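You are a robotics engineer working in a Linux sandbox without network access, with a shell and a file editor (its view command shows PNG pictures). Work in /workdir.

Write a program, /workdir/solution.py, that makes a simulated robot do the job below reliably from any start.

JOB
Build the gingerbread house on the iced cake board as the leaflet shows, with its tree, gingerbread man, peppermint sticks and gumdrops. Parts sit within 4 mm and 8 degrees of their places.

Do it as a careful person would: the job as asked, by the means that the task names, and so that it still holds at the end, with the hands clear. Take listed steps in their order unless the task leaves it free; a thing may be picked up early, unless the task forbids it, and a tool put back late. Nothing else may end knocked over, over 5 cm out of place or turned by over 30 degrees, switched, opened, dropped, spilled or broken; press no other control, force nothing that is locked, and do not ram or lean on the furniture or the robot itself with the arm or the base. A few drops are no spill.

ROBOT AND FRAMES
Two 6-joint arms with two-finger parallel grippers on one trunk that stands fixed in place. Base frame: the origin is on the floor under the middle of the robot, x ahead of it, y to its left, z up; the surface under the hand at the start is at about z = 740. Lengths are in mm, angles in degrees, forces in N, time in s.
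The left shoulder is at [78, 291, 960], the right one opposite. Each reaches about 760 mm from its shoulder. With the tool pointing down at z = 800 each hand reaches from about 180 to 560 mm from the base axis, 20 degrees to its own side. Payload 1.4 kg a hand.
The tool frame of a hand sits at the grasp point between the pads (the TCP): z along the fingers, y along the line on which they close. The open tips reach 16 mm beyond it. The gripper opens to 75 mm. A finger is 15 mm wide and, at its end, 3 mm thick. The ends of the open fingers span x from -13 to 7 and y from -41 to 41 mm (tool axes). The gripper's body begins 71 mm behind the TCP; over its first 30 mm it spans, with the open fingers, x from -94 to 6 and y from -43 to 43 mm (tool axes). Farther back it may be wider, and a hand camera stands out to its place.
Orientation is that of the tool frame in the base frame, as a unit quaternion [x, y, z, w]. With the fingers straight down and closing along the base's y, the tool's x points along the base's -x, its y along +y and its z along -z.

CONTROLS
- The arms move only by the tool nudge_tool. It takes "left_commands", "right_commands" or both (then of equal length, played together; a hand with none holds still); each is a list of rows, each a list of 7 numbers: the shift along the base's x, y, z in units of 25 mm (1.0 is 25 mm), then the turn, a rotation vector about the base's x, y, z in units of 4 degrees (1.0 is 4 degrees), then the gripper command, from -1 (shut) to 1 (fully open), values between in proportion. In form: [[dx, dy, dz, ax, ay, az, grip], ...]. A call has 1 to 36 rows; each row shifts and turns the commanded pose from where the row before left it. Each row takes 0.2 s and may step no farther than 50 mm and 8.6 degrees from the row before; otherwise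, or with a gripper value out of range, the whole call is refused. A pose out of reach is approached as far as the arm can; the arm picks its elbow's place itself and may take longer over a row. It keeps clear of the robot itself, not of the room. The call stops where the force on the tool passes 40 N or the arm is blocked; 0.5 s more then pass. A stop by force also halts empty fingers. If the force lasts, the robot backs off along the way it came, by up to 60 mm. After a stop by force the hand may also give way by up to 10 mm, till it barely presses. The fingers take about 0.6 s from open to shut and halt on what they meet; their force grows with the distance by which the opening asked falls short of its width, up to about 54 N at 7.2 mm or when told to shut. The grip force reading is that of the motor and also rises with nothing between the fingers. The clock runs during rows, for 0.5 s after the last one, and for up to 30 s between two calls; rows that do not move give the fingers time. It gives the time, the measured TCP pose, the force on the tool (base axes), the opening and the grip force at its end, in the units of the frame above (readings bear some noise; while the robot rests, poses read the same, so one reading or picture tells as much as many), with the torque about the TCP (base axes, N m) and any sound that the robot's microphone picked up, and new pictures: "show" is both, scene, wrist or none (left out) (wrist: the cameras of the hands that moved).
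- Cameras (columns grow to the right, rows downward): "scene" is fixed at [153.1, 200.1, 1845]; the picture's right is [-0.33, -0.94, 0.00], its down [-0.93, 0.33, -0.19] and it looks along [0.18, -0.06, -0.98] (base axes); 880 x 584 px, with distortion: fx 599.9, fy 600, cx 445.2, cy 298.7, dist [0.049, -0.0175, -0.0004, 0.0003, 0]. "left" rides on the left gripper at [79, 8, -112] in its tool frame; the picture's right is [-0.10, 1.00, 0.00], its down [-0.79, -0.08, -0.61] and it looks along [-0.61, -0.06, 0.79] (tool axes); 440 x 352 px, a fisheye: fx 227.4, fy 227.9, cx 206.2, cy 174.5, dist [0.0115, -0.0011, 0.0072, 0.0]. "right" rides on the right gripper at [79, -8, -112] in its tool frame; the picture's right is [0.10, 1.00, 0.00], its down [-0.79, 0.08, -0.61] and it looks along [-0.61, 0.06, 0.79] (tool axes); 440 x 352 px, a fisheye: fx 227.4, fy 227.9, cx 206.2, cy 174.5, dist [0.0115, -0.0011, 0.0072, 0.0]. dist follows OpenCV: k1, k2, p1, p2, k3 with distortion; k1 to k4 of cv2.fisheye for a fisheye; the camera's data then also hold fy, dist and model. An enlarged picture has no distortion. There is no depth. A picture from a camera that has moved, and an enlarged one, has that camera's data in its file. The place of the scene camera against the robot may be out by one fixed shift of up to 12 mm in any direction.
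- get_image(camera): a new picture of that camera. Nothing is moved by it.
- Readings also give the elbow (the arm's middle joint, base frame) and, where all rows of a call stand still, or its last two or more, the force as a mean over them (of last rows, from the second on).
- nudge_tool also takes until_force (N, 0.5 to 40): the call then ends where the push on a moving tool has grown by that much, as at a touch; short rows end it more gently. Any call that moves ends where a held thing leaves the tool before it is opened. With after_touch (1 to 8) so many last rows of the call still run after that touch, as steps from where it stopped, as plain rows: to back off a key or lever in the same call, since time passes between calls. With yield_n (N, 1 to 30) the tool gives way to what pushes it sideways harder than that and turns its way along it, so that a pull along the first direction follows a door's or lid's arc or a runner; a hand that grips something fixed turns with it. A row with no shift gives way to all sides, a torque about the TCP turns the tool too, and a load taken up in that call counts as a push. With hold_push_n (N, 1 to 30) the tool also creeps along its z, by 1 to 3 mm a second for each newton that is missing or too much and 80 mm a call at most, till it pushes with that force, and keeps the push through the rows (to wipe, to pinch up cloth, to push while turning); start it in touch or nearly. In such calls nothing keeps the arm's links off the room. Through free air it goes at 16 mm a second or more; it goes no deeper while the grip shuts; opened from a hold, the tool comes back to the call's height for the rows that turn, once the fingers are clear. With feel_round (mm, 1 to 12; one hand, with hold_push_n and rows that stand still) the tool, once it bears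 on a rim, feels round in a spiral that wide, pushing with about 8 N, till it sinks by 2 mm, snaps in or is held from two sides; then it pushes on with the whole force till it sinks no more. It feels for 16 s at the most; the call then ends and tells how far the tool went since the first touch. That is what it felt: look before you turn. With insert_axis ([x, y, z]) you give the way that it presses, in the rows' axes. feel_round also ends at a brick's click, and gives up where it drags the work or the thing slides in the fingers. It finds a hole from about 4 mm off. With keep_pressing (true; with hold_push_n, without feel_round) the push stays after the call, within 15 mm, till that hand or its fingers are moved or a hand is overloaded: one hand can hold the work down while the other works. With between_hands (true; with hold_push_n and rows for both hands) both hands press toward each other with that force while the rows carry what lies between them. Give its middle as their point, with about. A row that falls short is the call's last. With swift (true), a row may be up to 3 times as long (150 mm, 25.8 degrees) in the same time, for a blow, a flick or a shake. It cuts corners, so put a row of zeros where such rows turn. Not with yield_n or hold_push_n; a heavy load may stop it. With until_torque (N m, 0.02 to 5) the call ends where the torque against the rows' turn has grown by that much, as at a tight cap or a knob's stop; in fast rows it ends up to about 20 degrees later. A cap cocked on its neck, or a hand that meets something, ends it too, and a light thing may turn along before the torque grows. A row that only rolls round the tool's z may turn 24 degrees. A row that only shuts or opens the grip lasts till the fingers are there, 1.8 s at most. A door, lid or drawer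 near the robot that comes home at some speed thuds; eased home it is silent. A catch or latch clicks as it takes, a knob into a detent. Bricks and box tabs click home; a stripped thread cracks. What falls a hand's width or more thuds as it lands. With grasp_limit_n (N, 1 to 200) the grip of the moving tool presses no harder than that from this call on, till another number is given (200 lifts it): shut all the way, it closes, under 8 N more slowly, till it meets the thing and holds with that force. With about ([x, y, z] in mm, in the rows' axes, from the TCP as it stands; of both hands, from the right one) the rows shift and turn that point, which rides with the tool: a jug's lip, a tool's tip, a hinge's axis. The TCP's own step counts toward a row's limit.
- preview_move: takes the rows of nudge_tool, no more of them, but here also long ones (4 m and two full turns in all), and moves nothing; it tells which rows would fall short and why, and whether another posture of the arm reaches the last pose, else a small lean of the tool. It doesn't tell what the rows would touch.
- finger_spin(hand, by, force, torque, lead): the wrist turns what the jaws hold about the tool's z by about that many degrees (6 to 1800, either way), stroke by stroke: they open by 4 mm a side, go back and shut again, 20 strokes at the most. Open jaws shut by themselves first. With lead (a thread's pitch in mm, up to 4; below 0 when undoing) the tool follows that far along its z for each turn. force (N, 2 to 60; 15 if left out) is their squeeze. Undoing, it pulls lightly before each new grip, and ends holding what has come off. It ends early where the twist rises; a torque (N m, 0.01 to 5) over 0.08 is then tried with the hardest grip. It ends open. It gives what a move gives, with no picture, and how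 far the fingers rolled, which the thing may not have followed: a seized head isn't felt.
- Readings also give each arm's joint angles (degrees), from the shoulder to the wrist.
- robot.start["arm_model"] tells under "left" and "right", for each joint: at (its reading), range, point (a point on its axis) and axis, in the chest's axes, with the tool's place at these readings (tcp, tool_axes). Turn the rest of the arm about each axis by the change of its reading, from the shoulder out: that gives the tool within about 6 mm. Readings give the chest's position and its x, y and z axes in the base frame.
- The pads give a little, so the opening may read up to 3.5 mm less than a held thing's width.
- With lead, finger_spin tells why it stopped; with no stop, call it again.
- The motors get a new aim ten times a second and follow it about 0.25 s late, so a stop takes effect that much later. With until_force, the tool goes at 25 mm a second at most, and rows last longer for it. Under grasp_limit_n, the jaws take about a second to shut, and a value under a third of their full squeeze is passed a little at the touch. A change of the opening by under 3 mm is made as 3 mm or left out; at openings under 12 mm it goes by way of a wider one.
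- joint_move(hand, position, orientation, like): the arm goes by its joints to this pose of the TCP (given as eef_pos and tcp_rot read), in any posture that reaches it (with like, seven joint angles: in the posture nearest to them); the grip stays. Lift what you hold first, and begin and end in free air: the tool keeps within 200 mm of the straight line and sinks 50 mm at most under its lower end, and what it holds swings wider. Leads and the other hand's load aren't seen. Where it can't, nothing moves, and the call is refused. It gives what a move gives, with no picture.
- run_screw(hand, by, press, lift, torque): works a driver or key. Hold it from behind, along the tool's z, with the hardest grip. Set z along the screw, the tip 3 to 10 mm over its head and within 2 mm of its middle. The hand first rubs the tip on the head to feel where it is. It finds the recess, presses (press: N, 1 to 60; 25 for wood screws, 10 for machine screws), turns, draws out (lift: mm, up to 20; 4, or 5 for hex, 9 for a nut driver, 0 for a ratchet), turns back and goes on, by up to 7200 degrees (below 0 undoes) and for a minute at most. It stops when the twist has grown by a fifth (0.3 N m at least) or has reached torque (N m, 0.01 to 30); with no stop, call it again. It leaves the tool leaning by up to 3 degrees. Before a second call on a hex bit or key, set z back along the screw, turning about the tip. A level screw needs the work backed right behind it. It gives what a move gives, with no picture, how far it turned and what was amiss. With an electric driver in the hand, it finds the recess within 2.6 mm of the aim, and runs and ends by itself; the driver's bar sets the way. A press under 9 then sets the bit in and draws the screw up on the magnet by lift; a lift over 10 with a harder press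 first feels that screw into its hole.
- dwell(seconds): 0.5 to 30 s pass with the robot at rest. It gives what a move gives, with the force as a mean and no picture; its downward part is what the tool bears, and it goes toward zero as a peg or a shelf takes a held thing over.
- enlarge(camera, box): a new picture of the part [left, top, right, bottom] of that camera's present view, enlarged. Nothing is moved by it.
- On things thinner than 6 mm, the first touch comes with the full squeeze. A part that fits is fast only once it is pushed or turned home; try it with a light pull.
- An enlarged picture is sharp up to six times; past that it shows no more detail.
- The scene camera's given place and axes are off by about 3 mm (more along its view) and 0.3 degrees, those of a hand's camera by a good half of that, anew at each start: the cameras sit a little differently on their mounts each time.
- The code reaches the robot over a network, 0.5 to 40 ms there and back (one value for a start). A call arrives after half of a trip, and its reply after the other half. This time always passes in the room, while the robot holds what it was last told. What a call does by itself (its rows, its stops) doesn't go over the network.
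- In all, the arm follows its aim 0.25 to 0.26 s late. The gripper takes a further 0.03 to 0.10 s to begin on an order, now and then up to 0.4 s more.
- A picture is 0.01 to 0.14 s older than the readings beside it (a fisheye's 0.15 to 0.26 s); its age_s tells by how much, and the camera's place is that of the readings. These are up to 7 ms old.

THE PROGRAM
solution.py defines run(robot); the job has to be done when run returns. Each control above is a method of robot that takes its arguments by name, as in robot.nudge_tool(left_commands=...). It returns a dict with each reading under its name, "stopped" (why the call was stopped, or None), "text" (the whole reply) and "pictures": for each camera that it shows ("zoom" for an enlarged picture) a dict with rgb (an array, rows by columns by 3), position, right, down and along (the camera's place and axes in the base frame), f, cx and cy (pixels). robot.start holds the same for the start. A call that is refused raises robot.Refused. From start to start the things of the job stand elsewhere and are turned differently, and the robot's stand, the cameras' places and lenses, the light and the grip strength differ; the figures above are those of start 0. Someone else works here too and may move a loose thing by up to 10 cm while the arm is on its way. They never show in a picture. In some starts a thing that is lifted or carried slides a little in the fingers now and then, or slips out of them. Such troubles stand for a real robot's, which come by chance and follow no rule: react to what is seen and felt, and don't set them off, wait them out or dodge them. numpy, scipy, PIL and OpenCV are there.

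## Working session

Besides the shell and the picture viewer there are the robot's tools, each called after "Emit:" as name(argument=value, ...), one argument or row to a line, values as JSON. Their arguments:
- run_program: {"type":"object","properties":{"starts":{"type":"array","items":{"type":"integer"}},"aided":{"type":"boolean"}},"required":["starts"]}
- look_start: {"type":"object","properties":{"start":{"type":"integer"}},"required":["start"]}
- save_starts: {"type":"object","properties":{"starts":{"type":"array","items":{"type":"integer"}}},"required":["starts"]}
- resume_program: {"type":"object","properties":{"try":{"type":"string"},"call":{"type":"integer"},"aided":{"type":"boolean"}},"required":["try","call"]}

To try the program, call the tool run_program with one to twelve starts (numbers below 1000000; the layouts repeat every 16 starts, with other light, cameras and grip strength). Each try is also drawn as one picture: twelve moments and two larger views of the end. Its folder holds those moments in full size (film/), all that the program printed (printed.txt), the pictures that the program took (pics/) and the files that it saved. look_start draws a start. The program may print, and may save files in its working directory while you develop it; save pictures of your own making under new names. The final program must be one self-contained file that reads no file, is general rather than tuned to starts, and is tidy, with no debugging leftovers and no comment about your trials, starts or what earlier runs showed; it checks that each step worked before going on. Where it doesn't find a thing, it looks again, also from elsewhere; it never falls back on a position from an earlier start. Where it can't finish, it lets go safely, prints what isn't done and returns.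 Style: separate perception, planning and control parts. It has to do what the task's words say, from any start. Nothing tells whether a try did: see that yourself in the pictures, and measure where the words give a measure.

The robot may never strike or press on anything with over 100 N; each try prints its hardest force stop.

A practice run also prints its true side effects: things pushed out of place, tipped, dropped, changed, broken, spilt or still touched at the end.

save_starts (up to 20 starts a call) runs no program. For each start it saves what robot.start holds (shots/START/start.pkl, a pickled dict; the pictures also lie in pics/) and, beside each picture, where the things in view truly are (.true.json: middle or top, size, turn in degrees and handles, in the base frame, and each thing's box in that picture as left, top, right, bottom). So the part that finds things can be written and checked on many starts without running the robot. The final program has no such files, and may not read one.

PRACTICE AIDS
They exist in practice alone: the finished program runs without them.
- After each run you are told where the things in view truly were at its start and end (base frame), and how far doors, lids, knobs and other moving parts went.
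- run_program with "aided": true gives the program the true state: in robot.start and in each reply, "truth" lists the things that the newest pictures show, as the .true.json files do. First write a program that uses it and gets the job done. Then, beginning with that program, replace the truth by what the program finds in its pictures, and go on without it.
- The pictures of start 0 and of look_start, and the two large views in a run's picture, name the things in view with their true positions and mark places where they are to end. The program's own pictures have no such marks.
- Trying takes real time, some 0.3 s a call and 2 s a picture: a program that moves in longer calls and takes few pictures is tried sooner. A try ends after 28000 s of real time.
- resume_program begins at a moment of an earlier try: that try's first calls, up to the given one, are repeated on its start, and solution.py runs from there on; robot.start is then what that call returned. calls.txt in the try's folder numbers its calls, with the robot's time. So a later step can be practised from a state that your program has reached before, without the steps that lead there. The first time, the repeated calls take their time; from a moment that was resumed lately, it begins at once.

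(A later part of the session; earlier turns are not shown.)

```bash
cd /workdir/dev; cat src/i_space.py src/e_search.py; cat build.py; cat /tmp/exp.py
```

```text
from h_scene import *

# ======================================================================================
# Planning: free space, routes and viewpoints
# ======================================================================================

BACKDROP_TOP = 1030.0
LIMIT_MARGIN = np.radians([3, 3, 6, 2, 4, 7])
FAR, ARMS_APART = 60.0, 46.0
TUCKED = np.radians([0, -25, 100, 83, 90, 0])


def carried(T, points):
    """Points of the tool's frame under each of many tool poses."""
    return points @ T[:, :3, :3].transpose(0, 2, 1) + T[:, None, :3, 3]


def arm_balls(arm, postures, gap):
    """Centres (for each posture) and radii of the balls that fill a hand and then the arm's links."""
    joints, T = arm.linkage.frames(postures)
    hand = hand_balls(gap)
    links = [np.linspace(joints[:, i], joints[:, i + 1], count, axis=1) for i, count in enumerate((8, 8, 3))]
    return np.concatenate([carried(T, hand[:, :3]), *links], axis=1), np.r_[hand[:, 3], np.full(19, 42.0)]


def bulk(arm, postures, gap):
    """Centres and radii of the few large balls by which the arms keep clear of each other."""
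    centres, radii = arm_balls(arm, postures, gap)
    tips = carried(arm.linkage.tool(postures), np.array([(0, 0, 0), (-25, 0, -35)]))
    return np.concatenate([centres[:, radii > 15], tips], axis=1), np.r_[radii[radii > 15], gap / 2 + 12, gap / 2 + 18]


def within_limits(arm, postures, share=1.0):
    low, high = arm.limits.T
    with np.errstate(invalid="ignore"):
        return np.all((postures > low + share * LIMIT_MARGIN) & (postures < high - share * LIMIT_MARGIN), axis=-1)


class Space:
    """The room that one arm has among the things, the table, the backdrop and the robot itself."""

    def __init__(self, scene, arm, without=(), other_postures=None):
        self.scene, self.arm = scene, arm
        things = [b for b in scene.unseen or scene.things if b not in without and arm.tool not in b.chain()]
        self.tree = cKDTree(np.vstack([np.zeros(3), *(apply(b.world, surface(b.mesh, 4.0)[0]) for b in things)]))
        other = scene.other(arm)
        self.others = np.array([(*other.linkage.base, 60)])
        for posture in [other.posture] if other_postures is None else other_postures:
            centres, radii = bulk(other, posture[None], other.gap)
            self.others = np.vstack([self.others, np.c_[centres[0], radii]])

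    def things_at(self, centres):
        return np.minimum(self.tree.query(centres, distance_upper_bound=FAR + 42)[0], centres[..., 2] - TABLE_Z)

    def room_at(self, centres):
        x, y, z = np.moveaxis(centres, -1, 0)
        backdrop = np.maximum(self.scene.backdrop(y, z) - x, z - BACKDROP_TOP)
        local = apply(inverse(self.scene.mount.world), centres)
        mount = np.linalg.norm(np.maximum(np.maximum(MOUNT_LOW - local, local - MOUNT_HIGH), 0), axis=-1)
        return np.minimum(backdrop, mount)

    def robot_at(self, centres):
        return np.min(np.linalg.norm(centres[..., None, :] - self.others[:, :3], axis=-1) - self.others[:, 3], axis=-1)

    def apart(self, postures, gap):
        """How much farther from the other arm each posture is than the robot insists on."""
        centres, radii = bulk(self.arm, postures, gap)
        return np.min(self.robot_at(centres) - radii, axis=1) - ARMS_APART

    def clearance(self, postures, gap, load=None):
        """The least distance to anything, for each posture; load is points in the tool's frame."""
        postures = np.reshape(postures, (-1, 6))
        if not np.all(np.isfinite(postures)):
            return np.full(len(postures), -FAR)
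        centres, radii = arm_balls(self.arm, postures, gap)
        hand, upper_arm = slice(0, -19), slice(-19, -11)
        large = radii > 7
        trunk = np.concatenate([centres[:, upper_arm], np.tile(self.arm.linkage.base - 55 * Z, (len(centres), 1, 1))], 1)
        own = np.linalg.norm(centres[:, hand][:, large[hand], None] - trunk[:, None], axis=-1).min(axis=-1) - 42
        found = [self.things_at(centres) - radii, self.room_at(centres) - radii,
                 self.apart(postures, gap)[:, None], own - radii[hand][large[hand]]]
        if load is not None:
            points = carried(self.arm.linkage.tool(postures), load)
            found += [self.things_at(points), self.room_at(points), self.robot_at(points[:, ::8]) - 12]
        self.found = found  # DEV
        return np.minimum(np.concatenate(found, axis=1).min(axis=1), FAR)

    def is_open(self, first, last, gap, load, margin):
        """Whether the joints can go straight from one posture to another; the ends may be tighter than the way."""
        count = int(np.max(np.abs(last - first) * (550, 550, 450, 300, 200, 130)) / 10) + 2
        postures = np.linspace(first, last, count)
        tips = self.arm.linkage.tool(postures)[:, :3, 3]
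        found = self.clearance(postures, gap, load)
        ends = [found[i] - 2 + 0.25 * np.linalg.norm(tips - tips[i], axis=1) for i in (0, -1)]
        return bool(np.all(found >= np.minimum(margin, np.minimum(*ends))))

    def route(self, first, last, gap, load=None, margin=22.0):
        """Postures to pass between two postures, or None; it rises over things, or draws the arm in."""
        def escapes(posture):
            T = self.arm.linkage.tool(posture)
            raised = [self.arm.linkage.posture(shift(z=h) @ T) for h in (35, 80, 130)]
            raised += [posture - np.radians([0, a, b, 0, 0, 0]) for a, b in ((8, 0), (16, 0), (20, -8), (28, 0))]
            tucked = np.r_[posture[0], TUCKED[1:4], posture[4:]]
            ways = [[]] + [[q] for q in raised if within_limits(self.arm, q)]
            return ways + [way + [tucked] for way in ways]

        @lru_cache(maxsize=None)
        def open_leg(a, b):
            return self.is_open(np.array(a), np.array(b), gap, load, margin)

        ways = [[first, *a, *b[::-1], last] for a in escapes(first) for b in escapes(last)]
        for way in sorted(ways, key=lambda w: np.sum(np.abs(np.diff(w, axis=0))[:, :4].max(axis=1) + 0.1)):
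            stops = way[1:-1]
            if np.all(self.clearance(stops, gap, load) >= margin) if stops else True:
                if all(open_leg(tuple(a), tuple(b)) for a, b in zip(way, way[1:])):
                    return stops
        return None


def viewpoints(arm, target, distances, elevations, rolls=(0,), row=80):
    """Postures, with their camera poses, that show the target in the clear upper half of the picture."""
    heading = np.degrees(np.arctan2(*(target - arm.linkage.base)[1::-1]))
    aside = turn(X, np.degrees((row - arm.lens.centre[1]) / arm.lens.f[1]))
    cameras = np.array([shift(*target) @ turn(Z, heading + azimuth + 90) @ turn(X, 90 + elevation) @ turn(Z, roll)
                        @ shift(z=-distance) @ aside for azimuth, elevation, distance, roll
                        in product(range(-120, 121, 20), elevations, distances, rolls)])
    postures = arm.linkage.posture(cameras @ inverse(arm.camera.local))
    good = within_limits(arm, postures)
    return postures[good], cameras[good]


def load_of(arm):
    """Points of the part that an arm holds, in the tool's frame."""
    return apply(arm.held.local, surface(arm.held.mesh, 8.0)[0]) if arm.held else None


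def spread_out(postures, count):
    """So many postures that differ most from each other, in an order that makes a short tour."""
    scaled = postures * (1, 1, 1, 1, 1, 0.6)
    chosen = [int(np.argmin(np.linalg.norm(scaled - scaled.mean(axis=0), axis=1)))]
    while len(chosen) < min(count, len(postures)):
        chosen.append(int(np.linalg.norm(scaled[:, None] - scaled[chosen], axis=2).min(axis=1).argmax()))
    tour = [chosen.pop(0)]
    while chosen:
        tour.append(chosen.pop(int(np.abs(scaled[chosen] - scaled[tour[-1]]).max(axis=1).argmin())))
    return postures[tour]


def watching_postures(scene, arm, points, normals, lowest=0.0, other_postures=None, count=14):
    """Postures from which an arm's camera shows much of a surface, the best first; long normals count for more."""
    middle = points.mean(axis=0)
    nearest = max(210, 2.2 * np.linalg.norm(points - middle, axis=1).max())
    postures, cameras = viewpoints(arm, middle, nearest + np.array([0, 60, 120, 190]), (20, 30, 40, 50, 62, 75), (-35, 0, 35))
    postures, cameras = np.vstack([postures, arm.posture]), np.concatenate([cameras, arm.camera.world[None]])
    eyes = cameras[:, :3, 3]
    facing = np.maximum(unit(eyes - middle) @ normals.T, 0)
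    pixels = arm.lens.pixels(np.einsum("nji,nj->ni", cameras[:, :3, :3], middle - eyes))
    framed = np.all(np.abs(pixels - (arm.lens.centre[0], 80)) < (120, 45), axis=1)
    framed &= arm.linkage.tool(postures)[:, 2, 3] > lowest
    ease = framed * (1 - 0.08 * np.abs(postures - arm.posture).max(axis=1)) / np.sqrt(np.linalg.norm(eyes - middle, axis=1))
    ease[-1] *= 1.25
    space, found, tried = Space(scene, arm, other_postures=other_postures), [], []
    bodies = [b for b in scene.near(middle) if b not in arm.parts]
    for i in np.argsort(-ease * facing.mean(axis=1)):
        if len(found) == count or ease[i] <= 0:
            break
        if all(np.linalg.norm(eyes[i] - eyes[k]) > 60 for k in tried) and space.clearance(postures[i], arm.gap)[0] > 25:
            rays = apply(inverse(cameras[i]), points)
            shown = Sight(Body("camera", cameras[i]), bodies).cast(unit(rays))[0] > np.linalg.norm(rays, axis=1) - 2
            tried.append(i)
            if np.sum(facing[i] * shown) > 0.15 * np.sum(facing[i]):
                found.append((ease[i] * np.mean(facing[i] * shown), i))
    return [postures[i] for _, i in sorted(found, reverse=True)]
from d_vision import *

# ======================================================================================
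# Perception: finding things on the table by their colours
# ======================================================================================

WORK_AREA = np.array([(140, -600), (730, 640)])
CELL, LAYER = 4.0, 8.0


class Snapshot:
    """A view, fixed in the world, with the colours of the pixels that nothing known covers."""

    def __init__(self, view, tint, known):
        self.view, self.tint, self.free = view.fixed(), tint, np.ones(view.size[::-1], np.float32)
        self.cover(known)

    def cover(self, bodies, border=3):
        view = self.view
        coarse = np.stack(np.meshgrid(*(np.arange(2, n, 4.0) for n in view.size)), axis=-1)
        owner = Sight(view.camera, bodies).cast(view.ray(coarse.reshape(-1, 2)))[2]
        free = cv2.erode(np.float32(owner < 0).reshape(coarse.shape[:2]), np.ones((border, border)))
        self.free *= cv2.resize(free, tuple(map(int, view.size)), interpolation=cv2.INTER_NEAREST)

    def pixels(self, points):
        return self.view.pixels(apply(inverse(self.view.camera.world), points))

    def sample(self, points):
        """The colour at each point of the world, and whether it is in sight."""
        pixels = self.pixels(points)
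        return self.view.sample(pixels) - self.tint, self.view.holds(pixels) * self.view.sample(pixels, self.free)


def table_tint(snapshots):
    """The commonest colour in the lighter half of what shows where the table is bound to be."""
    points = np.stack(np.meshgrid(np.arange(260, 500, 6.0), np.arange(-480, 560, 6.0), TABLE_Z), axis=-1)[:, :, 0]
    shown = [colour[seen > 0.5] for colour, seen in (s.sample(points) for s in snapshots) if seen.sum() > 100]
    colours = np.vstack([colour[colour[:, 2] > np.median(colour[:, 2]), :2] for colour in shown])
    tint = np.median(colours, axis=0)
    for reach in (0.1, 0.06, 0.04):
        tint = np.median(colours[np.linalg.norm(colours - tint, axis=1) < reach], axis=0)
    return np.r_[tint, 0].astype(np.float32)


def table_outline(snapshots):
    """The half planes (a, b, c with ax + by + c < 0) round all that shows the table's colour."""
    points = np.stack(np.meshgrid(*(np.arange(a, b, 6.0) for a, b in WORK_AREA.T), TABLE_Z), axis=-1)[:, :, 0]
    votes = sum(seen * np.where(np.linalg.norm(colour[..., :2], axis=-1) < 0.08, 1, -0.7)
                for colour, seen in (s.sample(points) for s in snapshots))
    plain = cv2.morphologyEx(np.uint8(votes > 0.5), cv2.MORPH_OPEN, np.ones((7, 7)))
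    return ConvexHull(points[plain > 0][:, :2]).equations


def likeness(colour, material):
    """From 0 to 1: how well colours suit a material."""
    own, colour = CHROMA[material, :2], colour[..., :2]
    along, across = colour @ own / (own @ own), colour @ (own[1], -own[0]) / (own @ own)
    width = 0.3 * np.clip(along, 0.5, 1.5)
    return np.clip(2 * along - 0.5, 0, 1) * np.clip(2.2 - 0.8 * along, 0, 1) * np.exp(-0.5 * (across / width) ** 2)


@lru_cache(maxsize=None)
def colour_marks(mesh):
    """(material, points) for each colour that a shape shows from above, the chief one first; and points round it."""
    points, normals, materials = surface(mesh, 4.0)
    above = Sight(Body("above", shift(z=2000) @ turn(X, 180)), [Body("shape", np.eye(4), mesh)])
    rays = (points + 0.3 * normals) * (1, -1, -1) + (0, 0, 2000)
    shown = TRACKED[materials] & (normals[:, 2] > -0.3) & (above.cast(unit(rays))[0] > np.linalg.norm(rays, axis=1) - 45)
    low, high = points.min(axis=0) - 8, points.max(axis=0) + 8
    corners = np.array([(x, y, low[2] + 8) for x, y in (low[:2], (high[0], low[1]), high[:2], (low[0], high[1]))])
    around = np.linspace(corners, np.roll(corners, 1, axis=0), 10, endpoint=False).reshape(-1, 3)
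    shares = np.bincount(materials[shown]) / shown.sum()
    order = np.random.default_rng(0).permutation(len(points))
    return [(m, points[order][(shown & (materials == m))[order]][:56])
            for m in np.argsort(-shares) if shares[m] > 0.04], around


class ColourField:
    """How well a set of snapshots suits a shape's colours over an area of the table, layer by layer."""

    def __init__(self, snapshots, area, mesh):
        self.snapshots, (self.marks, self.around) = snapshots, colour_marks(mesh)
        self.pad = int((np.linalg.norm(np.abs(mesh.triangles).max(axis=(0, 1))[:2]) + 20) / CELL)
        self.x, self.y = (np.arange(a - self.pad * CELL, b + self.pad * CELL, CELL) for a, b in np.transpose(area))
        self.layers = {}

    def _layer(self, layer):
        """For each material: the summed likeness and the count of views, cell by cell, at one height."""
        if layer not in self.layers:
            points = np.stack(np.broadcast_arrays(self.x[:, None], self.y, TABLE_Z + layer * LAYER), axis=-1)
            sums = {material: np.zeros((len(self.x), len(self.y), 2), np.float32) for material, _ in self.marks}
            for snapshot in self.snapshots:
                i, j = np.nonzero(snapshot.view.holds(snapshot.pixels(points[::8, ::8])))
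                if len(i):
                    cells = tuple(slice(max(8 * k.min() - 12, 0), 8 * k.max() + 13) for k in (i, j))
                    colour, seen = snapshot.sample(points[cells])
                    for material, total in sums.items():
                        total[cells] += np.dstack([likeness(colour, material) * seen, seen])
            self.layers[layer] = {material: cv2.GaussianBlur(total, (0, 0), 0.8) for material, total in sums.items()}
        return self.layers[layer]

    def _share(self, material, points):
        """For a shape's origin at each cell: the mean likeness at its points."""
        rows, columns = len(self.x) - 2 * self.pad, len(self.y) - 2 * self.pad
        sums = np.zeros((rows, columns, 2), np.float32)
        for i, j, layer in np.round(points / (CELL, CELL, LAYER) + (self.pad, self.pad, 0)).astype(int):
            sums += self._layer(layer)[material][i:i + rows, j:j + columns]
        return sums[..., 0] / np.maximum(sums[..., 1], 0.6 * len(points))

    def candidates(self, height, yaws, count, allowed):
        """The best (score, pose) pairs for the shape, standing at that height."""
        marks, scores = self.marks, []
        for yaw in yaws:
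            T = shift(z=height - TABLE_Z) @ turn(Z, yaw)
            inside = np.prod([self._share(material, apply(T, points)) + 0.02 for material, points in marks], axis=0)
            scores.append(inside ** (1 / len(marks)) * (1 - self._share(marks[0][0], apply(T, self.around))))
        scores, found = np.array(scores) * allowed(self.x[self.pad:-self.pad, None], self.y[self.pad:-self.pad]), []
        for _ in range(count):
            k, i, j = np.unravel_index(scores.argmax(), scores.shape)
            found.append((float(scores[k, i, j]), shift(self.x[i + self.pad], self.y[j + self.pad], height) @ turn(Z, yaws[k])))
            alike = np.abs((np.array(yaws) - yaws[k] + 180) % 360 - 180) < 25
            scores[alike, max(i - 5, 0):i + 6, max(j - 5, 0):j + 6] = 0
        return found
"""build.py [final | extra.py]: joins src/*.py into /workdir/solution.py"""
import sys,glob,re
arg=sys.argv[1] if len(sys.argv)>1 else ''
parts=[]
for f in sorted(glob.glob('/workdir/dev/src/?_*.py')):
    s=open(f).read(); s=re.sub(r'^from [a-z]_\w+ import \*\n+','',s,flags=re.M); parts.append(s.strip('\n'))
s='\n\n\n'.join(parts)+'\n'
if arg=='final':
    s=re.sub(r'^\s*log\(.*\n','',s,flags=re.M); s=re.sub(r'^.*# DEV\n','',s,flags=re.M)
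else:
    if arg: s+='\n\n'+open(arg).read()
    s+=open('/workdir/dev/recorder.py').read()
open('/workdir/solution.py','w').write(s); compile(s,'solution.py','exec'); print(len(s.splitlines()),'lines')
def run(robot):
    scene = Scene([Arm(robot, hand) for hand in ("left", "right")])
    resumed(scene)
    steps = next(g for g in leaflet() if g)
    def g(opening, rows, **o):
        t = _ROBOT.clock; h = arm.hand; arm.opening = opening
        r = robot.nudge_tool(**{h + "_commands": [[0] * 6 + [2 * opening / WIDEST - 1]] * rows}, **o); arm._note(r)
        if "crash" in r["text"]: log("CRASH", r[h + "_finger_gap"], r["stopped"], r["clock"] - t); raise Trouble("crash")
        return r[h + "_finger_gap"], r[h + "_finger_force"], r["clock"] - t, r["stopped"]
    tree = scene.named("upper tree half")[0]
    arm = scene.arms[0]
    options = [t for t in reachable_transfers([arm], tree, Step("upper tree half", shift(*TREE_PLACE)), scene.board.world) if t.grasp.width > 30 and t.lean == 0]
    if options:
        transfer = options[0]
        height = hover_over(scene, transfer, 0.4)
        arm.creep(shift(z=height) @ transfer.pick_pose(), transfer.pick_pose())
        for limit in (1, 3):
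            for rep in range(8):
                a = g(42, 1); b = g(0, 1, grasp_limit_n=limit); c = g(0, 2); log("TEST", limit, "tree", a[0], b, c)
        g(55, 2); back_off(scene, arm)
    transfer = plan_group(scene, steps)[0]
    arm, part, grasp = transfer.arm, transfer.part, transfer.grasp
    log("PLAN", part.name, arm.hand, grasp.local[:3, 1], grasp.local[:3, 2], grasp.width)
    height = hover_over(scene, transfer, 0.4)
    arm.close_in(shift(z=42) @ transfer.pick_pose(), -Z)
    for limit in (200, 2):
        g(40, 1, grasp_limit_n=limit)
        for start in (34.5, 24.5):
            for asked in np.arange(30.4, 28.5, -0.2):
                a = g(start, 1); b = g(asked, 1); log("TEST", limit, start, asked, b, b)
    for asked in (29.4, 29.6, 29.2, 29.8, 29.0):
        g(25, 1); 
        if 29.2 < g(asked, 1)[0] < 29.7: break
    arm.close_in(shift(z=34) @ transfer.pick_pose(), -Z)
    look_at_loose(scene, arm, part, 2, 1.5, 0.3)
    door = lambda: [(x['centre'], x['yaw'], x['tilt']) for x in _ROBOT.truth if 'door c' in x['name']]
    log("WEDGE", arm.gap, pose_twist(inverse(shift(z=34) @ transfer.pick_pose()) @ arm.tool.world)[:3], door())
    for z in range(34, 3, -3):
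        ok = arm.creep(shift(z=z) @ transfer.pick_pose(), shift(z=z - 3) @ transfer.pick_pose(), stall=7)
        log("WEDGE", z - 3, ok, (inverse(transfer.pick_pose()) @ arm.tool.world)[:3, 3], arm.gap, arm.squeeze, door())
        if not ok: break
    draw_out(arm, Z, 14, 30); log("WEDGE lifted", arm.gap, arm.squeeze, door())
    arm.close_up(apply(part.world, corners(part)))
```

```bash
cd /workdir/dev; cat recorder.py; grep -n "^def \|^class \|^import\|^from" src/a_geometry.py; cat lg.sh; cat plan_test.py
```

```text
# ---------------- development only ----------------
import pickle as _pickle, sys as _sys, traceback as _tb, time as _time
class _Recorder:
    def __init__(s, robot):
        s._r, s.start, s.Refused, s.n = robot, robot.start, robot.Refused, 0
        s._f = open('calls.pkl', 'wb'); s._dump('start', {}, robot.start); s.clock = 0; s.base = 0; s.truth = robot.start.get('truth')
    def _dump(s, name, args, reply):
        light = dict(reply)
        if 'pictures' in light: light['pictures'] = {k: {a: b for a, b in p.items() if a != 'rgb'} for k, p in light['pictures'].items()}
        _pickle.dump((s.n, name, args, light), s._f); s._f.flush()
    def __getattr__(s, name):
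        def call(**args):
            s.n += 1
            reply = getattr(s._r, name)(**args); s._dump(name, args, reply); s.clock = reply.get('clock', s.clock)
            if reply.get('truth'):
                t = reply['truth']; t = t['things'] if isinstance(t, dict) else t; names = {x['name'] for x in t}
                old = s.truth or []; old = old['things'] if isinstance(old, dict) else old
                s.truth = t + [x for x in old if sum(y['name'] == x['name'] for y in t) < sum(y['name'] == x['name'] for y in old) and all(np.linalg.norm(np.subtract(y['centre'], x['centre'])) > 6 or y['name'] != x['name'] or ('tree' in x['name'] and abs((y['yaw'] - x['yaw'] + 90) % 180 - 90) > 45) for y in t)]
            return reply
        return call
_LOG = None; _ROBOT = None
def _f(a):
    if isinstance(a, (float, np.floating)): return f'{a:.2f}'
    if isinstance(a, np.ndarray): return '[' + ' '.join(f'{v:.1f}' for v in a.ravel()) + ']'
    if isinstance(a, (list, tuple)): return '(' + ','.join(_f(v) for v in a) + ')'
    return str(a)
def log(*a):
    print(f'[{_ROBOT.n} {_ROBOT.clock:.0f}s]', *map(_f, a), file=_LOG, flush=True)
def degrees_of(T):
    v = pose_twist(T); v[3:] = np.degrees(v[3:]); return v
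_SCENE = None
_view_init = View.__init__
def _numbered(s, picture, camera):
    _view_init(s, picture, camera); s.n = _ROBOT.n if _ROBOT else 0
View.__init__ = _numbered
def _bodies():
    return [*_SCENE.things, _SCENE.mount, *(b for a in _SCENE.arms for b in (*a.parts, a.camera))]
def show(fit, views):
    import os
    B = _bodies(); ix = lambda b: B.index(b) if b in B else None
    with open('looks.pkl', 'ab') as f:
        _pickle.dump(dict(n=_ROBOT.n, bodies=[(b.name, b.local, ix(b.parent), _SCENE.places.get(b)) for b in B], views=[(v.n, ix(v.camera)) for v in views],
                          free=[ix(b) for b in fit.free], start=fit.start, prior=np.diag(fit.prior) ** -0.5, watched=sorted({ix(o.body) for o in fit.outlines}), truth=_ROBOT.truth,
                          tints=[_SCENE.tints.get(a) for a in _SCENE.arms]), f)
    os.makedirs('fits', exist_ok=True); ims = []
    for view in views:
        im = np.clip(view.rgb[..., ::-1] * (150 / max(np.percentile(view.rgb, 80), 30)), 0, 255).astype('u1').copy()
        for o in fit.outlines:
            if o.view is not view: continue
            px = view.pixels(apply(inverse(view.camera.world) @ o.body.world, o.points))
            for p, mi, w in zip(px, o.misses(), o.weight):
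                if np.isfinite(p).all() and np.abs(p).max() < 2000:
                    cv2.circle(im, tuple(np.round(p * 16).astype(int).tolist()), 14, (0, 255, 0) if w > 0.3 and abs(mi) < 1.8 else (0, 0, 255), -1, cv2.LINE_AA, 4)
        pad = np.zeros((440, 440, 3), 'u1'); pad[:im.shape[0], :im.shape[1]] = im[:440, :440]; ims.append(pad)
    cv2.imwrite(f'fits/{_ROBOT.n:04d}.jpg', np.hstack(ims))
def true_place(part, transfer):
    t = _ROBOT.truth
    if not t: return None
    t = t['things'] if isinstance(t, dict) else t
    b = [x for x in t if 'board' in x['name']]
    if b: _ROBOT.board = b[0]
    b = _ROBOT.board; B = inverse(shift(*b['centre'][:2], 750) @ turn(Z, b['yaw'])); c = apply(transfer.place, corners(part).mean(axis=0))
    key = part.name.split()[-1] if 'tree' not in part.name else 'tree'
    t = [x for x in t if key in x['name']]
    if not t: return None
    x = min(t, key=lambda x: np.linalg.norm(apply(B, x['centre']) - c))
    return transfer.place[:3, :3].T @ (apply(B, x['centre']) - c), int((x['yaw'] - b['yaw'] + 45) % 90 - 45), x['tilt']
def true_all(scene):
    class T: pass
    out = []
    for part, place in scene.places.items():
        T.place = place; t = true_place(part, T)
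        out.append(f"\n    {part.name}: {_f(t)}")
    return ''.join(out)
def _key(r):
    return np.r_[r['left_eef_pos'], r['right_eef_pos'], r['left_joint angles'], r['right_joint angles'], r['clock'] / 10]
def checkpoint(scene):
    reply = _ROBOT.dwell(seconds=0.5)
    state = dict(things=[(b.name, b.local, scene.things.index(b.parent) if b.parent in scene.things else None, scene.places.get(b)) for b in scene.things],
                 arms=[(a.aim, a.offsets, a.bias, a.sag, a.opening, a.camera.local, scene.tints[a]) for a in scene.arms], far=scene.far_edge, table=scene.table, mount=scene.mount.local,
                 start=_ROBOT.first, n=_ROBOT.n, truth=_ROBOT.truth, extra={k: v for k, v in scene.__dict__.items() if k in ('board_start',)})
    _pickle.dump(state, open(f'state_{_ROBOT.n}.pkl', 'wb')); np.save(f'state_{_ROBOT.n}.npy', _key(reply)); log('STATE', _ROBOT.n, 'cpu', _time.process_time())
_STATE = None
def _resume(robot):
    global _STATE
    import glob
    robot.first = robot.start
    if robot.start['clock'] < 1: return
    d, f = min((np.linalg.norm(np.load(f) - _key(robot.start)), f) for f in sorted(glob.glob('/workdir/runs/*/state_*.npy'), reverse=True))
    _STATE = _pickle.load(open(f[:-3] + 'pkl', 'rb')); robot.first = _STATE['start']; robot.n = _STATE['n']; robot.truth = _STATE['truth']
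    robot.now, robot.start = robot.start, robot.first
    log('resumed', f, d)
def resumed(scene):
    global _SCENE
    state, _SCENE = _STATE, scene
    if not state: return None
    scene.things = [Body(n, T, SHAPES[n]) for n, T, p, _ in state['things']]; scene.board = scene.things[0]; scene.unseen = []; scene.far_edge = state['far']
    scene.table, scene.mount.local = state['table'], state['mount']; scene.__dict__.update(state['extra'])
    for b, (n, T, p, place) in zip(scene.things, state['things']):
        b.parent = None if p is None else scene.things[p]
        if place is not None: scene.places[b] = place
    for a, s in zip(scene.arms, state['arms']):
        a.aim, a.offsets, a.bias, a.sag, a.opening, a.camera.local, scene.tints[a] = s; a._note(_ROBOT.now); a.wanted = a.read
    return scene
_survey, _leaflet, _build = survey, leaflet, build
def survey(scene):
    if not resumed(scene): _survey(scene)
def leaflet():
    return [[s for s in g if not any(b.name == s.name and any(np.allclose(place, p) for p in s.places) for b, place in _SCENE.places.items())] for g in _leaflet()]
def build(scene, steps):
    checkpoint(scene); return _build(scene, steps)
_run = run
def run(robot):
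    global _LOG, _ROBOT
    np.set_printoptions(suppress=True, precision=2, linewidth=200)
    _ROBOT = _Recorder(robot); _LOG = open('log.txt', 'w')
    _resume(_ROBOT)
    try: _run(_ROBOT)
    except Exception:
        _tb.print_exc(file=_LOG); _LOG.flush(); print("CRASH", _tb.format_exc().splitlines()[-1])
1:from contextlib import contextmanager
2:from copy import copy
3:from functools import lru_cache
4:from itertools import product
6:import cv2
7:import numpy as np
8:from scipy.optimize import least_squares, nnls
9:from scipy.spatial import ConvexHull, cKDTree
10:from scipy.spatial.transform import Rotation
19:def unit(v):
24:def rot_exp(w):
28:def rot_log(R):
32:def pose(R=np.eye(3), p=(0, 0, 0)):
38:def shift(x=0.0, y=0.0, z=0.0):
42:def turn(axis, degrees):
46:def inverse(T):
50:def apply(T, points):
54:def twist_pose(v):
58:def pose_twist(T):
62:def blend(A, B, share):
66:def gap_between(A, B):
71:def yaw_of(T):
75:def triangulate(outline):
94:class Mesh:
123:def surface(mesh, spacing):
136:def joined(meshes):
140:def prism(outline, low, high, material):
154:def plate(outline, thickness, material):
159:def block(low, high, material):
164:def loft(levels, material):
172:def lathe(profile, material, sides=16):
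182:def mirrored(half):
187:def arc(x, z, radius, first, last, count):
#!/bin/bash
# lg.sh RUN first last [all]: the log between two calls
pat='board \(\(|  look|bases|creep'; [ -n "$4" ] && pat='^$'
awk -v a=$2 -v b=$3 '{n=substr($1,2)+0; if (substr($1,1,1)!="[") n=last; last=n} n>=a && n<=b' /workdir/runs/$1/log.txt | grep -vE "$pat" | sed -E 's/^\[([0-9]+) [0-9]+s\] +/\1 /; s/-0\.0/0/g; s/\.0([] ,)])/\1/g; s/\.00//g' | cut -c1-${W:-170}
from truth import *
from j_plan import *
import time
def truth_scene(s,offsets=None):
    start=pickle.load(open(f'/workdir/shots/{s}/start.pkl','rb'))
    class R: pass
    r=R(); r.start=start
    S=Scene([Arm(r,h) for h in ('left','right')]); B=truth_world(layout(s))
    for b in B.values(): b.name=b.kind
    S.things=list(B.values()); S.board=B['board']
    y=S.add('yellow gumdrop'); y.local=shift(260,-350,740)
    S.note_far_edge()
    if offsets is not None:
        for a in S.arms: a.offsets=np.radians(offsets)
    return S
def whole(S):
    out=[]; keep=[(b,b.parent,b.local) for b in S.things]; bad=0; worst=0
    for steps in leaflet():
        plan=plan_group(S,steps)
        for t in plan:
            g=t.grasp.local; tilt=np.degrees(np.arccos(-g[2,2])); worst=max(worst,t.cost-(4 if 'gum' in t.step.name else 0))
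            out.append(f'{t.step.name[:3]}:{t.arm.hand[0]}{t.cost:.1f}/{tilt:.0f}'+(f'/l{t.lean}' if t.lean else '')+('E' if t.grasp.width==35.2 else ''))
            t.part.parent=S.board; t.part.local=t.place
        for step in steps:
            if step not in [t.step for t in plan]:
                out.append(f'{step.name[:3]}:NONE'); part=S.loose(step.name)[0]; part.parent=S.board; part.local=step.places[0]; bad+=1
    for b,p,l in keep: b.parent,b.local=p,l
    return bad,worst,' '.join(out)
if __name__=='__main__':
  for s in map(int,sys.argv[1:]):
    S=truth_scene(s); t0=time.time(); r=whole(S); print(s,f'{time.time()-t0:.0f}s',r[2])
    if r[0] or r[1]>5:
        B=S.board.local
        for dx,dy,a in ((-45,0,0),(-40,20,20),(-40,20,-20),(-40,-20,20),(-40,-20,-20)):
            S.board.local=shift(dx,dy)@B@turn(Z,a); r=whole(S); print('    ',dx,dy,a,r[0],round(r[1],1),[w for w in r[2].split() if 'NONE' in w])
```

View /workdir/start0/pics/000_scene.png

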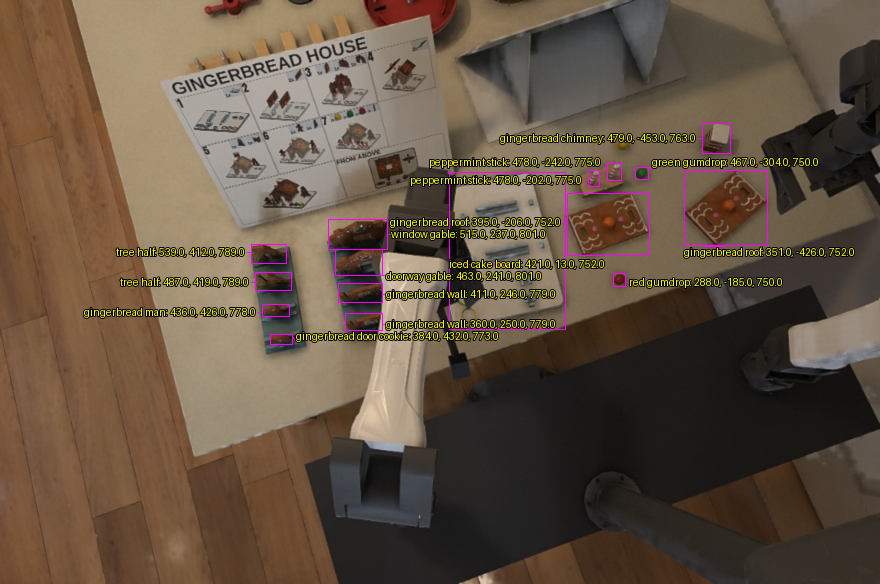

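```bash
cd /workdir/runs; ls -d 03*; cat 034_start33/log.txt | cut -c1-170 | head -80
```

```text
030_start41
031_start41
032_start41
033_start33
034_start33
[185 0s] resumed /workdir/runs/029_start33/state_185.npy 0.39
[187 348s]   look upper tree half (190,0.83) (55,0.98) hand [-0.4 -0.1 -0.8] thing [-0.7 -3.3] 0.30
[189 351s]   look upper tree half (200,0.91) (61,1.00) hand [-0.3 0.0 -0.9] thing [0.1 -1.2] -0.20
[191 353s]   look upper tree half (216,0.90) (64,0.98) hand [0.1 -0.0 -0.5] thing [-0.0 0.1] 0.10
[191 353s]   hover 10.00 [-0.4 0.4 -0.9] [-0.1 -0.3 -0.0]
[192 354s]       creep 2.41 -0.36 [0.3 0.7 0.0] [0.0 0.3 0.2 -0.5 0.0 0.0]
[193 355s]       creep 5.39 0.02 [0.0 -0.3 0.0] [0.0 0.3 0.3 -0.5 0.0 0.0]
[194 356s]       creep 7.98 0.41 [0.5 0.3 0.0] [0.0 0.3 0.2 -0.5 0.0 0.0]
[195 356s]       creep 10.35 -0.35 [-0.6 -0.4 0.0] [0.0 0.2 0.2 -0.3 0.0 0.0]
[198 360s] TEST 1 tree 42.60 (35.60,0.70,1.10,None) (35.60,0.80,0.90,None)
[201 363s] TEST 1 tree 41.60 (35.00,1.70,1.50,None) (35.00,2.50,0.90,None)
[204 367s] TEST 1 tree 42.00 (33.80,5.40,1.10,None) (33.60,6.80,1.50,None)
[207 370s] TEST 1 tree 41.60 (35.00,2.10,1.10,None) (35.00,2.10,0.90,None)
[210 373s] TEST 1 tree 42.00 (35.20,1.50,1.10,None) (35.20,1.20,1.00,None)
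[213 376s] TEST 1 tree 42.20 (35.60,0.80,1.10,None) (35.60,1.60,0.90,None)
[216 379s] TEST 1 tree 42.40 (35.60,0.90,1.30,None) (35.60,1.00,0.90,None)
[219 382s] TEST 1 tree 41.60 (35.60,0.20,1.10,None) (32.80,21.40,1.00,None)
[222 385s] TEST 3 tree 42.40 (33.80,6.30,1.30,None) (33.80,6.80,0.90,None)
[225 387s] TEST 3 tree 41.80 (33.80,6.10,1.10,None) (33.80,6.10,0.90,None)
[228 391s] TEST 3 tree 41.80 (32.80,13.80,1.70,None) (33.60,6.80,0.90,None)
[231 394s] TEST 3 tree 41.60 (33.80,7.10,1.10,None) (33.80,6.40,0.90,None)
[234 397s] TEST 3 tree 41.80 (33.80,6.20,1.10,None) (33.80,6.80,0.90,None)
[237 400s] TEST 3 tree 41.80 (32.80,13.80,1.60,None) (33.60,6.10,0.90,None)
[240 403s] TEST 3 tree 41.60 (33.80,6.50,1.10,None) (33.80,6.50,0.90,None)
[243 406s] TEST 3 tree 41.80 (32.80,13.10,1.60,None) (33.60,8.10,0.90,None)
[245 410s] PLAN door left [-1.0 0.0 0.0] [0.0 0.5 -0.9] 29.80
[247 414s]   look door (254,0.92) (40,1.00) hand [-0.3 0.2 -0.2] thing [2.1 -1.0] -0.00
[249 417s]   look door (281,0.93) (37,0.97) hand [0.1 -0.0 0.4] thing [-0.2 -0.4] 0.00
[251 420s]   look door (251,0.91) (44,1.00) hand [-0.2 0.5 -0.1] thing [0.3 -0.1] -0.10
[251 420s]   hover 10.00 [-0.1 0.0 -0.4] [0.4 -0.1 -0.1]
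[255 426s] TEST 200 34.50 30.40 (30.60,0.10,0.90,None) (30.60,0.10,0.90,None)
[257 427s] TEST 200 34.50 30.20 (30.60,0.00,0.70,None) (30.60,0.00,0.70,None)
[259 429s] TEST 200 34.50 30.00 (29.60,0.10,0.90,None) (29.60,0.10,0.90,None)
[261 430s] TEST 200 34.50 29.80 (29.60,0.00,0.90,None) (29.60,0.00,0.90,None)
[263 432s] TEST 200 34.50 29.60 (29.60,0.10,0.90,None) (29.60,0.10,0.90,None)
[265 434s] TEST 200 34.50 29.40 (29.60,0.00,0.90,None) (29.60,0.00,0.90,None)
[267 436s] TEST 200 34.50 29.20 (29.60,0.10,0.90,None) (29.60,0.10,0.90,None)
[269 438s] TEST 200 34.50 29.00 (28.60,0.00,0.90,None) (28.60,0.00,0.90,None)
[271 439s] TEST 200 34.50 28.80 (28.60,0.10,0.70,None) (28.60,0.10,0.70,None)
[273 441s] TEST 200 34.50 28.60 (28.60,0.10,0.70,None) (28.60,0.10,0.70,None)
[275 442s] TEST 200 24.50 30.40 (30.60,0.00,0.90,None) (30.60,0.00,0.90,None)
[277 444s] TEST 200 24.50 30.20 (30.60,0.00,0.90,None) (30.60,0.00,0.90,None)
[279 446s] TEST 200 24.50 30.00 (29.60,0.10,0.80,None) (29.60,0.10,0.80,None)
[281 447s] TEST 200 24.50 29.80 (29.60,0.00,0.70,None) (29.60,0.00,0.70,None)
[283 449s] TEST 200 24.50 29.60 (29.60,0.00,0.70,None) (29.60,0.00,0.70,None)
[285 450s] TEST 200 24.50 29.40 (29.60,0.00,0.70,None) (29.60,0.00,0.70,None)
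[287 452s] TEST 200 24.50 29.20 (29.60,0.00,0.90,None) (29.60,0.00,0.90,None)
[289 454s] TEST 200 24.50 29.00 (28.60,0.10,0.90,None) (28.60,0.10,0.90,None)
[291 456s] TEST 200 24.50 28.80 (28.60,0.10,0.90,None) (28.60,0.10,0.90,None)
[293 458s] TEST 200 24.50 28.60 (28.60,0.00,1.30,None) (28.60,0.00,1.30,None)
[296 461s] TEST 2 34.50 30.40 (28.60,0.10,1.20,None) (28.60,0.10,1.20,None)
[298 462s] TEST 2 34.50 30.20 (30.60,0.10,0.70,None) (30.60,0.10,0.70,None)
[300 464s] TEST 2 34.50 30.00 (30.60,0.10,0.90,None) (30.60,0.10,0.90,None)
[302 466s] TEST 2 34.50 29.80 (28.60,0.00,0.90,None) (28.60,0.00,0.90,None)
[304 468s] TEST 2 34.50 29.60 (27.60,0.00,0.90,None) (27.60,0.00,0.90,None)
[306 470s] TEST 2 34.50 29.40 (28.60,0.10,0.70,None) (28.60,0.10,0.70,None)
[308 472s] TEST 2 34.50 29.20 (27.60,0.00,0.90,None) (27.60,0.00,0.90,None)
[310 473s] TEST 2 34.50 29.00 (27.60,0.00,0.70,None) (27.60,0.00,0.70,None)
[312 475s] TEST 2 34.50 28.80 (27.60,0.20,0.70,None) (27.60,0.20,0.70,None)
[314 476s] TEST 2 34.50 28.60 (27.60,0.00,0.90,None) (27.60,0.00,0.90,None)
[316 478s] TEST 2 24.50 30.40 (30.60,0.10,0.90,None) (30.60,0.10,0.90,None)
[318 480s] TEST 2 24.50 30.20 (30.60,0.10,1.00,None) (30.60,0.10,1.00,None)
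[320 482s] TEST 2 24.50 30.00 (29.60,0.10,0.70,None) (29.60,0.10,0.70,None)
[322 483s] TEST 2 24.50 29.80 (29.60,0.10,0.70,None) (29.60,0.10,0.70,None)
[324 485s] TEST 2 24.50 29.60 (29.60,0.00,0.70,None) (29.60,0.00,0.70,None)
[326 487s] TEST 2 24.50 29.40 (29.60,0.10,1.30,None) (29.60,0.10,1.30,None)
[328 489s] TEST 2 24.50 29.20 (29.60,0.10,0.90,None) (29.60,0.10,0.90,None)
[330 490s] TEST 2 24.50 29.00 (28.60,0.10,0.90,None) (28.60,0.10,0.90,None)
[332 492s] TEST 2 24.50 28.80 (28.60,0.10,0.70,None) (28.60,0.10,0.70,None)
[334 494s] TEST 2 24.50 28.60 (28.60,0.10,1.20,None) (28.60,0.10,1.20,None)
[338 498s]   look door (225,0.88) (38,0.90) hand [0.5 -0.4 0.6] thing [-0.3 0.1] 0.00
[338 498s] WEDGE 29.60 [0.5 -1.2 0.6] (((243.00,479.00,773.00),-98.00,0))
[339 499s]       creep 3.40 -0.40 [-0.6 -0.9 0.0] [0.0 0.6 0.1 -0.6 0.0 0.0]
[339 499s] WEDGE 31 True [-14.9 -1.0 -26.8] 29.60 0.10 (((243.00,479.00,773.00),-98.00,0))
[340 500s]       creep 2.51 0.49 [-0.6 -0.8 0.0] [0.0 0.6 0.1 -0.8 0.0 0.0]
[340 500s] WEDGE 28 True [-13.8 -0.8 -24.9] 29.60 0.20 (((243.00,479.00,773.00),-98.00,0))
[341 501s]       creep 2.50 0.01 [-0.2 -0.6 0.0] [0.0 0.7 0.2 -0.9 0.0 0.0]
[341 501s] WEDGE 25 True [-12.6 -0.6 -22.2] 29.60 0.10 (((243.00,479.00,773.00),-98.00,0))
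[342 501s]       creep 2.89 -0.40 [0.1 0.1 0.0] [0.0 0.7 0.3 -1.0 0.0 0.0]
[342 501s] WEDGE 22 True [-11.1 0.1 -19.1] 29.60 0.00 (((243.00,479.00,773.00),-98.00,0))
```

```bash
cd /workdir/runs; for d in 031_*; do echo $d; grep TEST $d/log.txt | cut -c1-170 | head -24; done | head -60
```

```text
031_start41
[430 569s] TEST 1 4 34.10 (28.30,3.40,1.90,None) (28.80,5.70,1.00,None)
[433 573s] TEST 1 8 37.70 (28.60,7.40,1.90,None) (28.80,5.90,1.00,None)
[436 577s] TEST 1 20 49.70 (29.30,3.10,2.10,None) (29.30,2.80,1.00,None)
[439 580s] TEST 2 4 34.30 (28.60,6.20,1.70,None) (28.60,5.90,1.00,None)
[442 584s] TEST 2 8 37.70 (28.80,6.20,1.30,None) (28.80,5.80,1.00,None)
[445 588s] TEST 2 20 49.70 (28.80,5.60,2.30,None) (28.80,5.60,1.00,None)
[448 592s] TEST 3 4 33.60 (28.30,7.40,1.80,None) (28.60,6.00,0.90,None)
[451 595s] TEST 3 8 38.40 (29.00,3.60,1.40,None) (29.00,3.70,0.90,None)
[454 600s] TEST 3 20 50.20 (28.80,4.40,2.10,None) (28.80,3.70,0.90,None)
[457 603s] TEST 5 4 33.80 (28.30,8.40,1.10,None) (28.30,8.20,0.90,None)
[460 606s] TEST 5 8 38.40 (29.00,3.80,1.30,None) (29.00,3.60,1.00,None)
[463 610s] TEST 5 20 49.90 (28.80,4.50,2.10,None) (28.80,4.20,1.00,None)
[466 613s] TEST 7 4 33.80 (28.80,5.30,1.20,None) (28.80,5.60,0.90,None)
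[469 617s] TEST 7 8 37.90 (28.80,5.40,1.40,None) (28.80,5.70,0.90,None)
[472 621s] TEST 7 20 49.70 (28.80,5.20,2.20,None) (28.80,5.60,0.90,None)
[475 624s] TEST 1 4 33.60 (30.00,1.00,1.00,None) (30.00,1.10,0.90,None)
[478 627s] TEST 1 8 37.90 (29.30,2.20,1.10,None) (29.30,1.60,0.90,None)
[481 631s] TEST 1 20 50.40 (29.50,1.10,2.10,None) (29.50,1.30,1.00,None)
[484 634s] TEST 2 4 34.60 (28.60,5.70,1.10,None) (28.60,6.00,1.00,None)
[487 638s] TEST 2 8 37.70 (28.80,6.30,1.40,None) (28.80,5.90,0.90,None)
[490 642s] TEST 2 20 49.70 (29.30,2.80,2.20,None) (29.30,2.30,0.90,None)
[493 645s] TEST 3 4 34.30 (28.60,7.00,1.20,None) (28.60,7.50,0.90,None)
[496 649s] TEST 3 8 38.40 (29.00,3.10,1.30,None) (29.00,2.90,0.90,None)
[499 653s] TEST 3 20 50.20 (28.80,4.60,2.10,None) (28.80,4.60,0.90,None)
```

```bash
cd /workdir/runs; for d in 029_*; do echo "== $d"; grep -E "SET |CRASH|Trouble" $d/log.txt | sed -E 's/^\[([0-9]+) [0-9]+s\] +/\1 /; s/-0\.0/0/g' | cut -c1-140; done; sed -n 80,140p 034_start33/log.txt | grep WEDGE | cut -c1-150
```

```text
== 029_start32
127 SET wall [-0.1 -1.3 -0.5 -1.2 0 0.4] TRUE ([0.1 -0.7 0.0],1,0)
184 SET wall [0.1 -0.6 -0.3 -0.4 -0.2 0.1] TRUE ([-0.3 -0.7 0.0],0,0)
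238 SET door [0.6 0.1 -0.3 0.1 0.0 -0.8] TRUE ([0.8 -0.4 0.0],0,0)
324 SET window gable [1.9 -0.7 -0.3 -0.8 0.1 -0.2] TRUE ([0 1.5 -0.5],1,0)
416 SET doorway gable [0.4 0.7 -0.7 0.5 0.4 0.1] TRUE ([-1.7 0.6 -0.5],1,2)
    raise Trouble(f"the {self.part.name} does not go all the way down")
<run_path>.Trouble: the roof does not go all the way down
== 029_start33
131 SET wall [0.2 0.3 -0.6 0.3 0.1 -1.0] TRUE ([1.3 1.0 0.0],0,0)
184 SET wall [-0.1 -0.1 -0.2 0.4 0.3 0.0] TRUE ([1.4 0.3 0.0],0,0)
    raise Trouble(f"the {steps[0].name} cannot be taken")
<run_path>.Trouble: the door cannot be taken
== 029_start34
133 SET wall [-0.4 -2.4 -15.2 8.6 -1.2 -2.7] TRUE ([0.3 -15.2 -4.0],0,34)
189 SET wall [0.9 1.1 -2.6 0.2 -0.8 0.1] TRUE ([0.4 1.4 0.0],0,0)
242 SET door [0.6 -0.2 -0.1 -0.2 0.4 -1.7] TRUE ([0.6 1.3 0.0],1,0)
    raise Trouble(f"the {self.part.name} does not go all the way down")
<run_path>.Trouble: the window gable does not go all the way down
== 029_start35
134 SET wall [-0.1 0.4 -1.1 1.1 0.3 0.6] TRUE ([-0.2 0.4 0.0],0,0)
188 SET wall [0.1 0.2 -0.7 0.2 0.3 0.3] TRUE ([0.0 0.4 0.0],0,0)
239 SET door [-0.4 -0.3 -2.1 -1.3 0.8 -0.4] TRUE ([-0.6 0.4 0.0],0,0)
316 SET window gable [-0.3 -0.1 -2.5 0.1 0.3 -0.4] TRUE ([0.9 -0.7 -0.5],0,0)
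411 SET doorway gable [-1.7 1.2 -1.4 -0.5 -0.1 0.0] TRUE ([-1.9 1.5 -0.5],0,0)
494 SET roof [-0.3 -1.2 -1.5 0.0 0.3 -0.1] TRUE ([0.0 -1.9 -2.3],0,38)
    raise Trouble(f"the {self.part.name} does not go all the way down")
<run_path>.Trouble: the roof does not go all the way down
== 029_start36
132 SET wall [-0.6 0.4 -3.0 0.3 -0.4 0.6] TRUE ([-0.4 1.6 0.0],0,0)
192 SET wall [0.2 0.7 -2.0 0.4 0.9 0.4] TRUE ([-0.1 0.1 0.0],0,0)
245 SET door [0.1 -0.5 -1.2 -0.4 -0.1 0.7] TRUE ([-0.3 0.7 0.0],0,0)
321 SET window gable [0.2 0.1 -2.2 -1.1 0.3 0.4] TRUE ([0.4 -1.0 -0.5],0,0)
396 SET doorway gable [1.4 2.0 -1.5 -0.3 0.0 0.2] TRUE ([2.1 1.4 -0.5],0,0)
478 SET roof [1.5 2.8 -1.4 0.6 0.4 -0.6] TRUE ([1.9 1.9 -0.8],-1,38)
    raise Trouble(f"the {self.part.name} does not go all the way down")
<run_path>.Trouble: the roof does not go all the way down
== 029_start40
131 SET wall [0.1 -0.4 -0.7 0.0 0 0.4] TRUE ([-0.2 -2.1 0.0],0,0)
182 SET wall [-0.1 -1.2 -1.0 -1.0 0.2 0.4] TRUE ([0.3 -2.2 0.0],0,0)
235 SET door [0.1 -1.6 -1.0 -1.1 0.0 0.3] TRUE ([0.2 0.5 0.0],0,0)
339 SET window gable [2.1 1.4 -1.4 0.6 -0.6 0.5] TRUE ([2.9 -0.9 -0.5],0,0)
436 SET doorway gable [0.9 -0.5 -0.1 -0.8 -0.8 0.6] TRUE ([1.3 0 -0.5],1,0)
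    raise Trouble(f"the {self.part.name} does not go into its place")
<run_path>.Trouble: the roof does not go into its place
== 029_start41
132 SET wall [0.1 -1.0 -1.0 -0.8 -0.1 0.2] TRUE ([0.0 0.7 0.0],0,0)
186 SET wall [0.2 -1.4 -0.8 -1.5 0.0 0.6] TRUE ([0.5 0.2 0.0],1,0)
242 SET door [0 -0.4 -1.2 -0.7 0.1 -1.8] TRUE ([-0.5 0.3 0.0],0,0)
318 SET window gable [1.1 2.5 -1.2 1.0 0.3 0.6] TRUE ([0.9 0.1 -0.5],0,1)
416 SET doorway gable [-0.7 1.1 -2.0 -0.4 0.2 -0.2] TRUE ([-1.1 1.3 -0.5],0,0)
482 SET roof [1.0 2.1 -1.5 1.0 0.7 -0.9] TRUE ([1.2 1.4 -1.3],-1,38)
    raise Trouble(f"the {self.part.name} does not go all the way down")
<run_path>.Trouble: the roof does not go all the way down
== 029_start42
132 SET wall [0.4 -0.7 -0.4 0.0 0.1 0] TRUE ([-0.1 -0.9 0],0,0)
185 SET wall [0.0 0.2 -0.7 0.4 0.1 -0.3] TRUE ([0.4 -1.6 0],0,0)
238 SET door [-0.7 0.1 -1.0 -0.4 0.4 0.1] TRUE ([0.3 -0.7 0],0,0)
318 SET window gable [0.5 -0.3 -1.4 0.2 0.1 0.3] TRUE ([1.4 -1.0 -0.5],0,0)
406 SET doorway gable [-0.1 -0.4 -1.3 -0.2 0.2 0.3] TRUE ([0.1 -0.7 -0.5],1,1)
511 SET roof [0.7 0.1 -1.0 -0.3 0.4 0.6] TRUE ([1.1 -0.1 -1.4],0,38)
    raise Trouble(f"the {self.part.name} does not go into its place")
<run_path>.Trouble: the roof does not go into its place
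== 029_start45
131 SET wall [0.8 0.5 0.2 0.6 0 -0.6] TRUE ([1.3 1.2 0.0],0,0)
185 SET wall [0.2 0.1 -0.3 -0.3 0.1 0.3] TRUE ([0.3 0.5 0.0],1,0)
238 SET door [0.5 -0.3 -0.4 -0.1 0 -0.6] TRUE ([0.6 1.5 0.0],1,0)
313 SET window gable [-0.4 0.2 -1.2 -0.3 0.4 -0.2] TRUE ([0.1 -0.9 -0.5],0,0)
392 SET doorway gable [1.4 0.6 -1.4 -0.1 0.2 0.2] TRUE ([1.7 -0.7 -0.5],0,0)
448 SET roof [1.7 -0.8 -0.7 -1.0 0.3 1.1] TRUE ([1.4 -2.0 -1.2],2,38)
    raise Trouble(f"the {self.part.name} does not go all the way down")
<run_path>.Trouble: the roof does not go all the way down
== 029_start46
126 SET wall [0.2 -0.7 -0.3 -0.4 0.2 0.3] TRUE ([1.0 0.5 0.0],1,0)
174 SET wall [-0.9 -0.9 -1.2 -0.6 0.3 0.1] TRUE ([-2.0 -1.5 0.0],1,0)
229 SET door [-0.7 -0.8 -1.0 -1.1 0.1 -0.1] TRUE ([0.1 1.2 0.0],0,0)
362 SET window gable [2.2 0.7 -0.6 0.8 -0.3 0.1] TRUE ([2.6 -0.5 -0.5],0,0)
444 SET doorway gable [-0.3 -0.6 -2.6 0.7 0 0.0] TRUE ([-0.9 -0.7 -0.5],0,0)
563 SET roof [-0.7 -1.5 -0.7 -1.1 -0.2 -1.2] TRUE ([-1.3 -0.7 -1.2],-1,38)
    raise Trouble(f"the {self.part.name} does not go all the way down")
<run_path>.Trouble: the roof does not go all the way down
[342 501s] WEDGE 22 True [-11.1 0.1 -19.1] 29.60 0.00 (((243.00,479.00,773.00),-98.00,0))
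[343 502s] WEDGE 19 True [-9.2 -0.3 -16.4] 29.60 0.10 (((243.00,479.00,773.00),-98.00,0))
[344 503s] WEDGE 16 True [-7.5 -0.6 -14.0] 29.60 0.10 (((243.00,479.00,773.00),-98.00,0))
[345 504s] WEDGE 13 True [-6.7 -0.2 -11.5] 30.00 2.60 (((243.00,480.00,773.00),-98.00,0))
[347 505s] WEDGE 10 True [-3.9 0.1 -7.8] 30.00 2.50 (((243.00,480.00,773.00),-98.00,0))
[349 506s] WEDGE 7 True [-3.2 -0.2 -5.0] 29.80 2.00 (((244.00,480.00,773.00),-98.00,0))
[350 507s] WEDGE 4 True [-2.5 -0.4 -3.2] 30.00 2.50 (((244.00,480.00,773.00),-98.00,0))
[351 508s] WEDGE 1 True [-0.6 -0.5 -1.1] 30.00 2.80 (((244.00,480.00,773.00),-98.00,0))
[356 512s] WEDGE lifted 29.80 1.10 (((242.00,478.00,803.00),-98.00,1))
```

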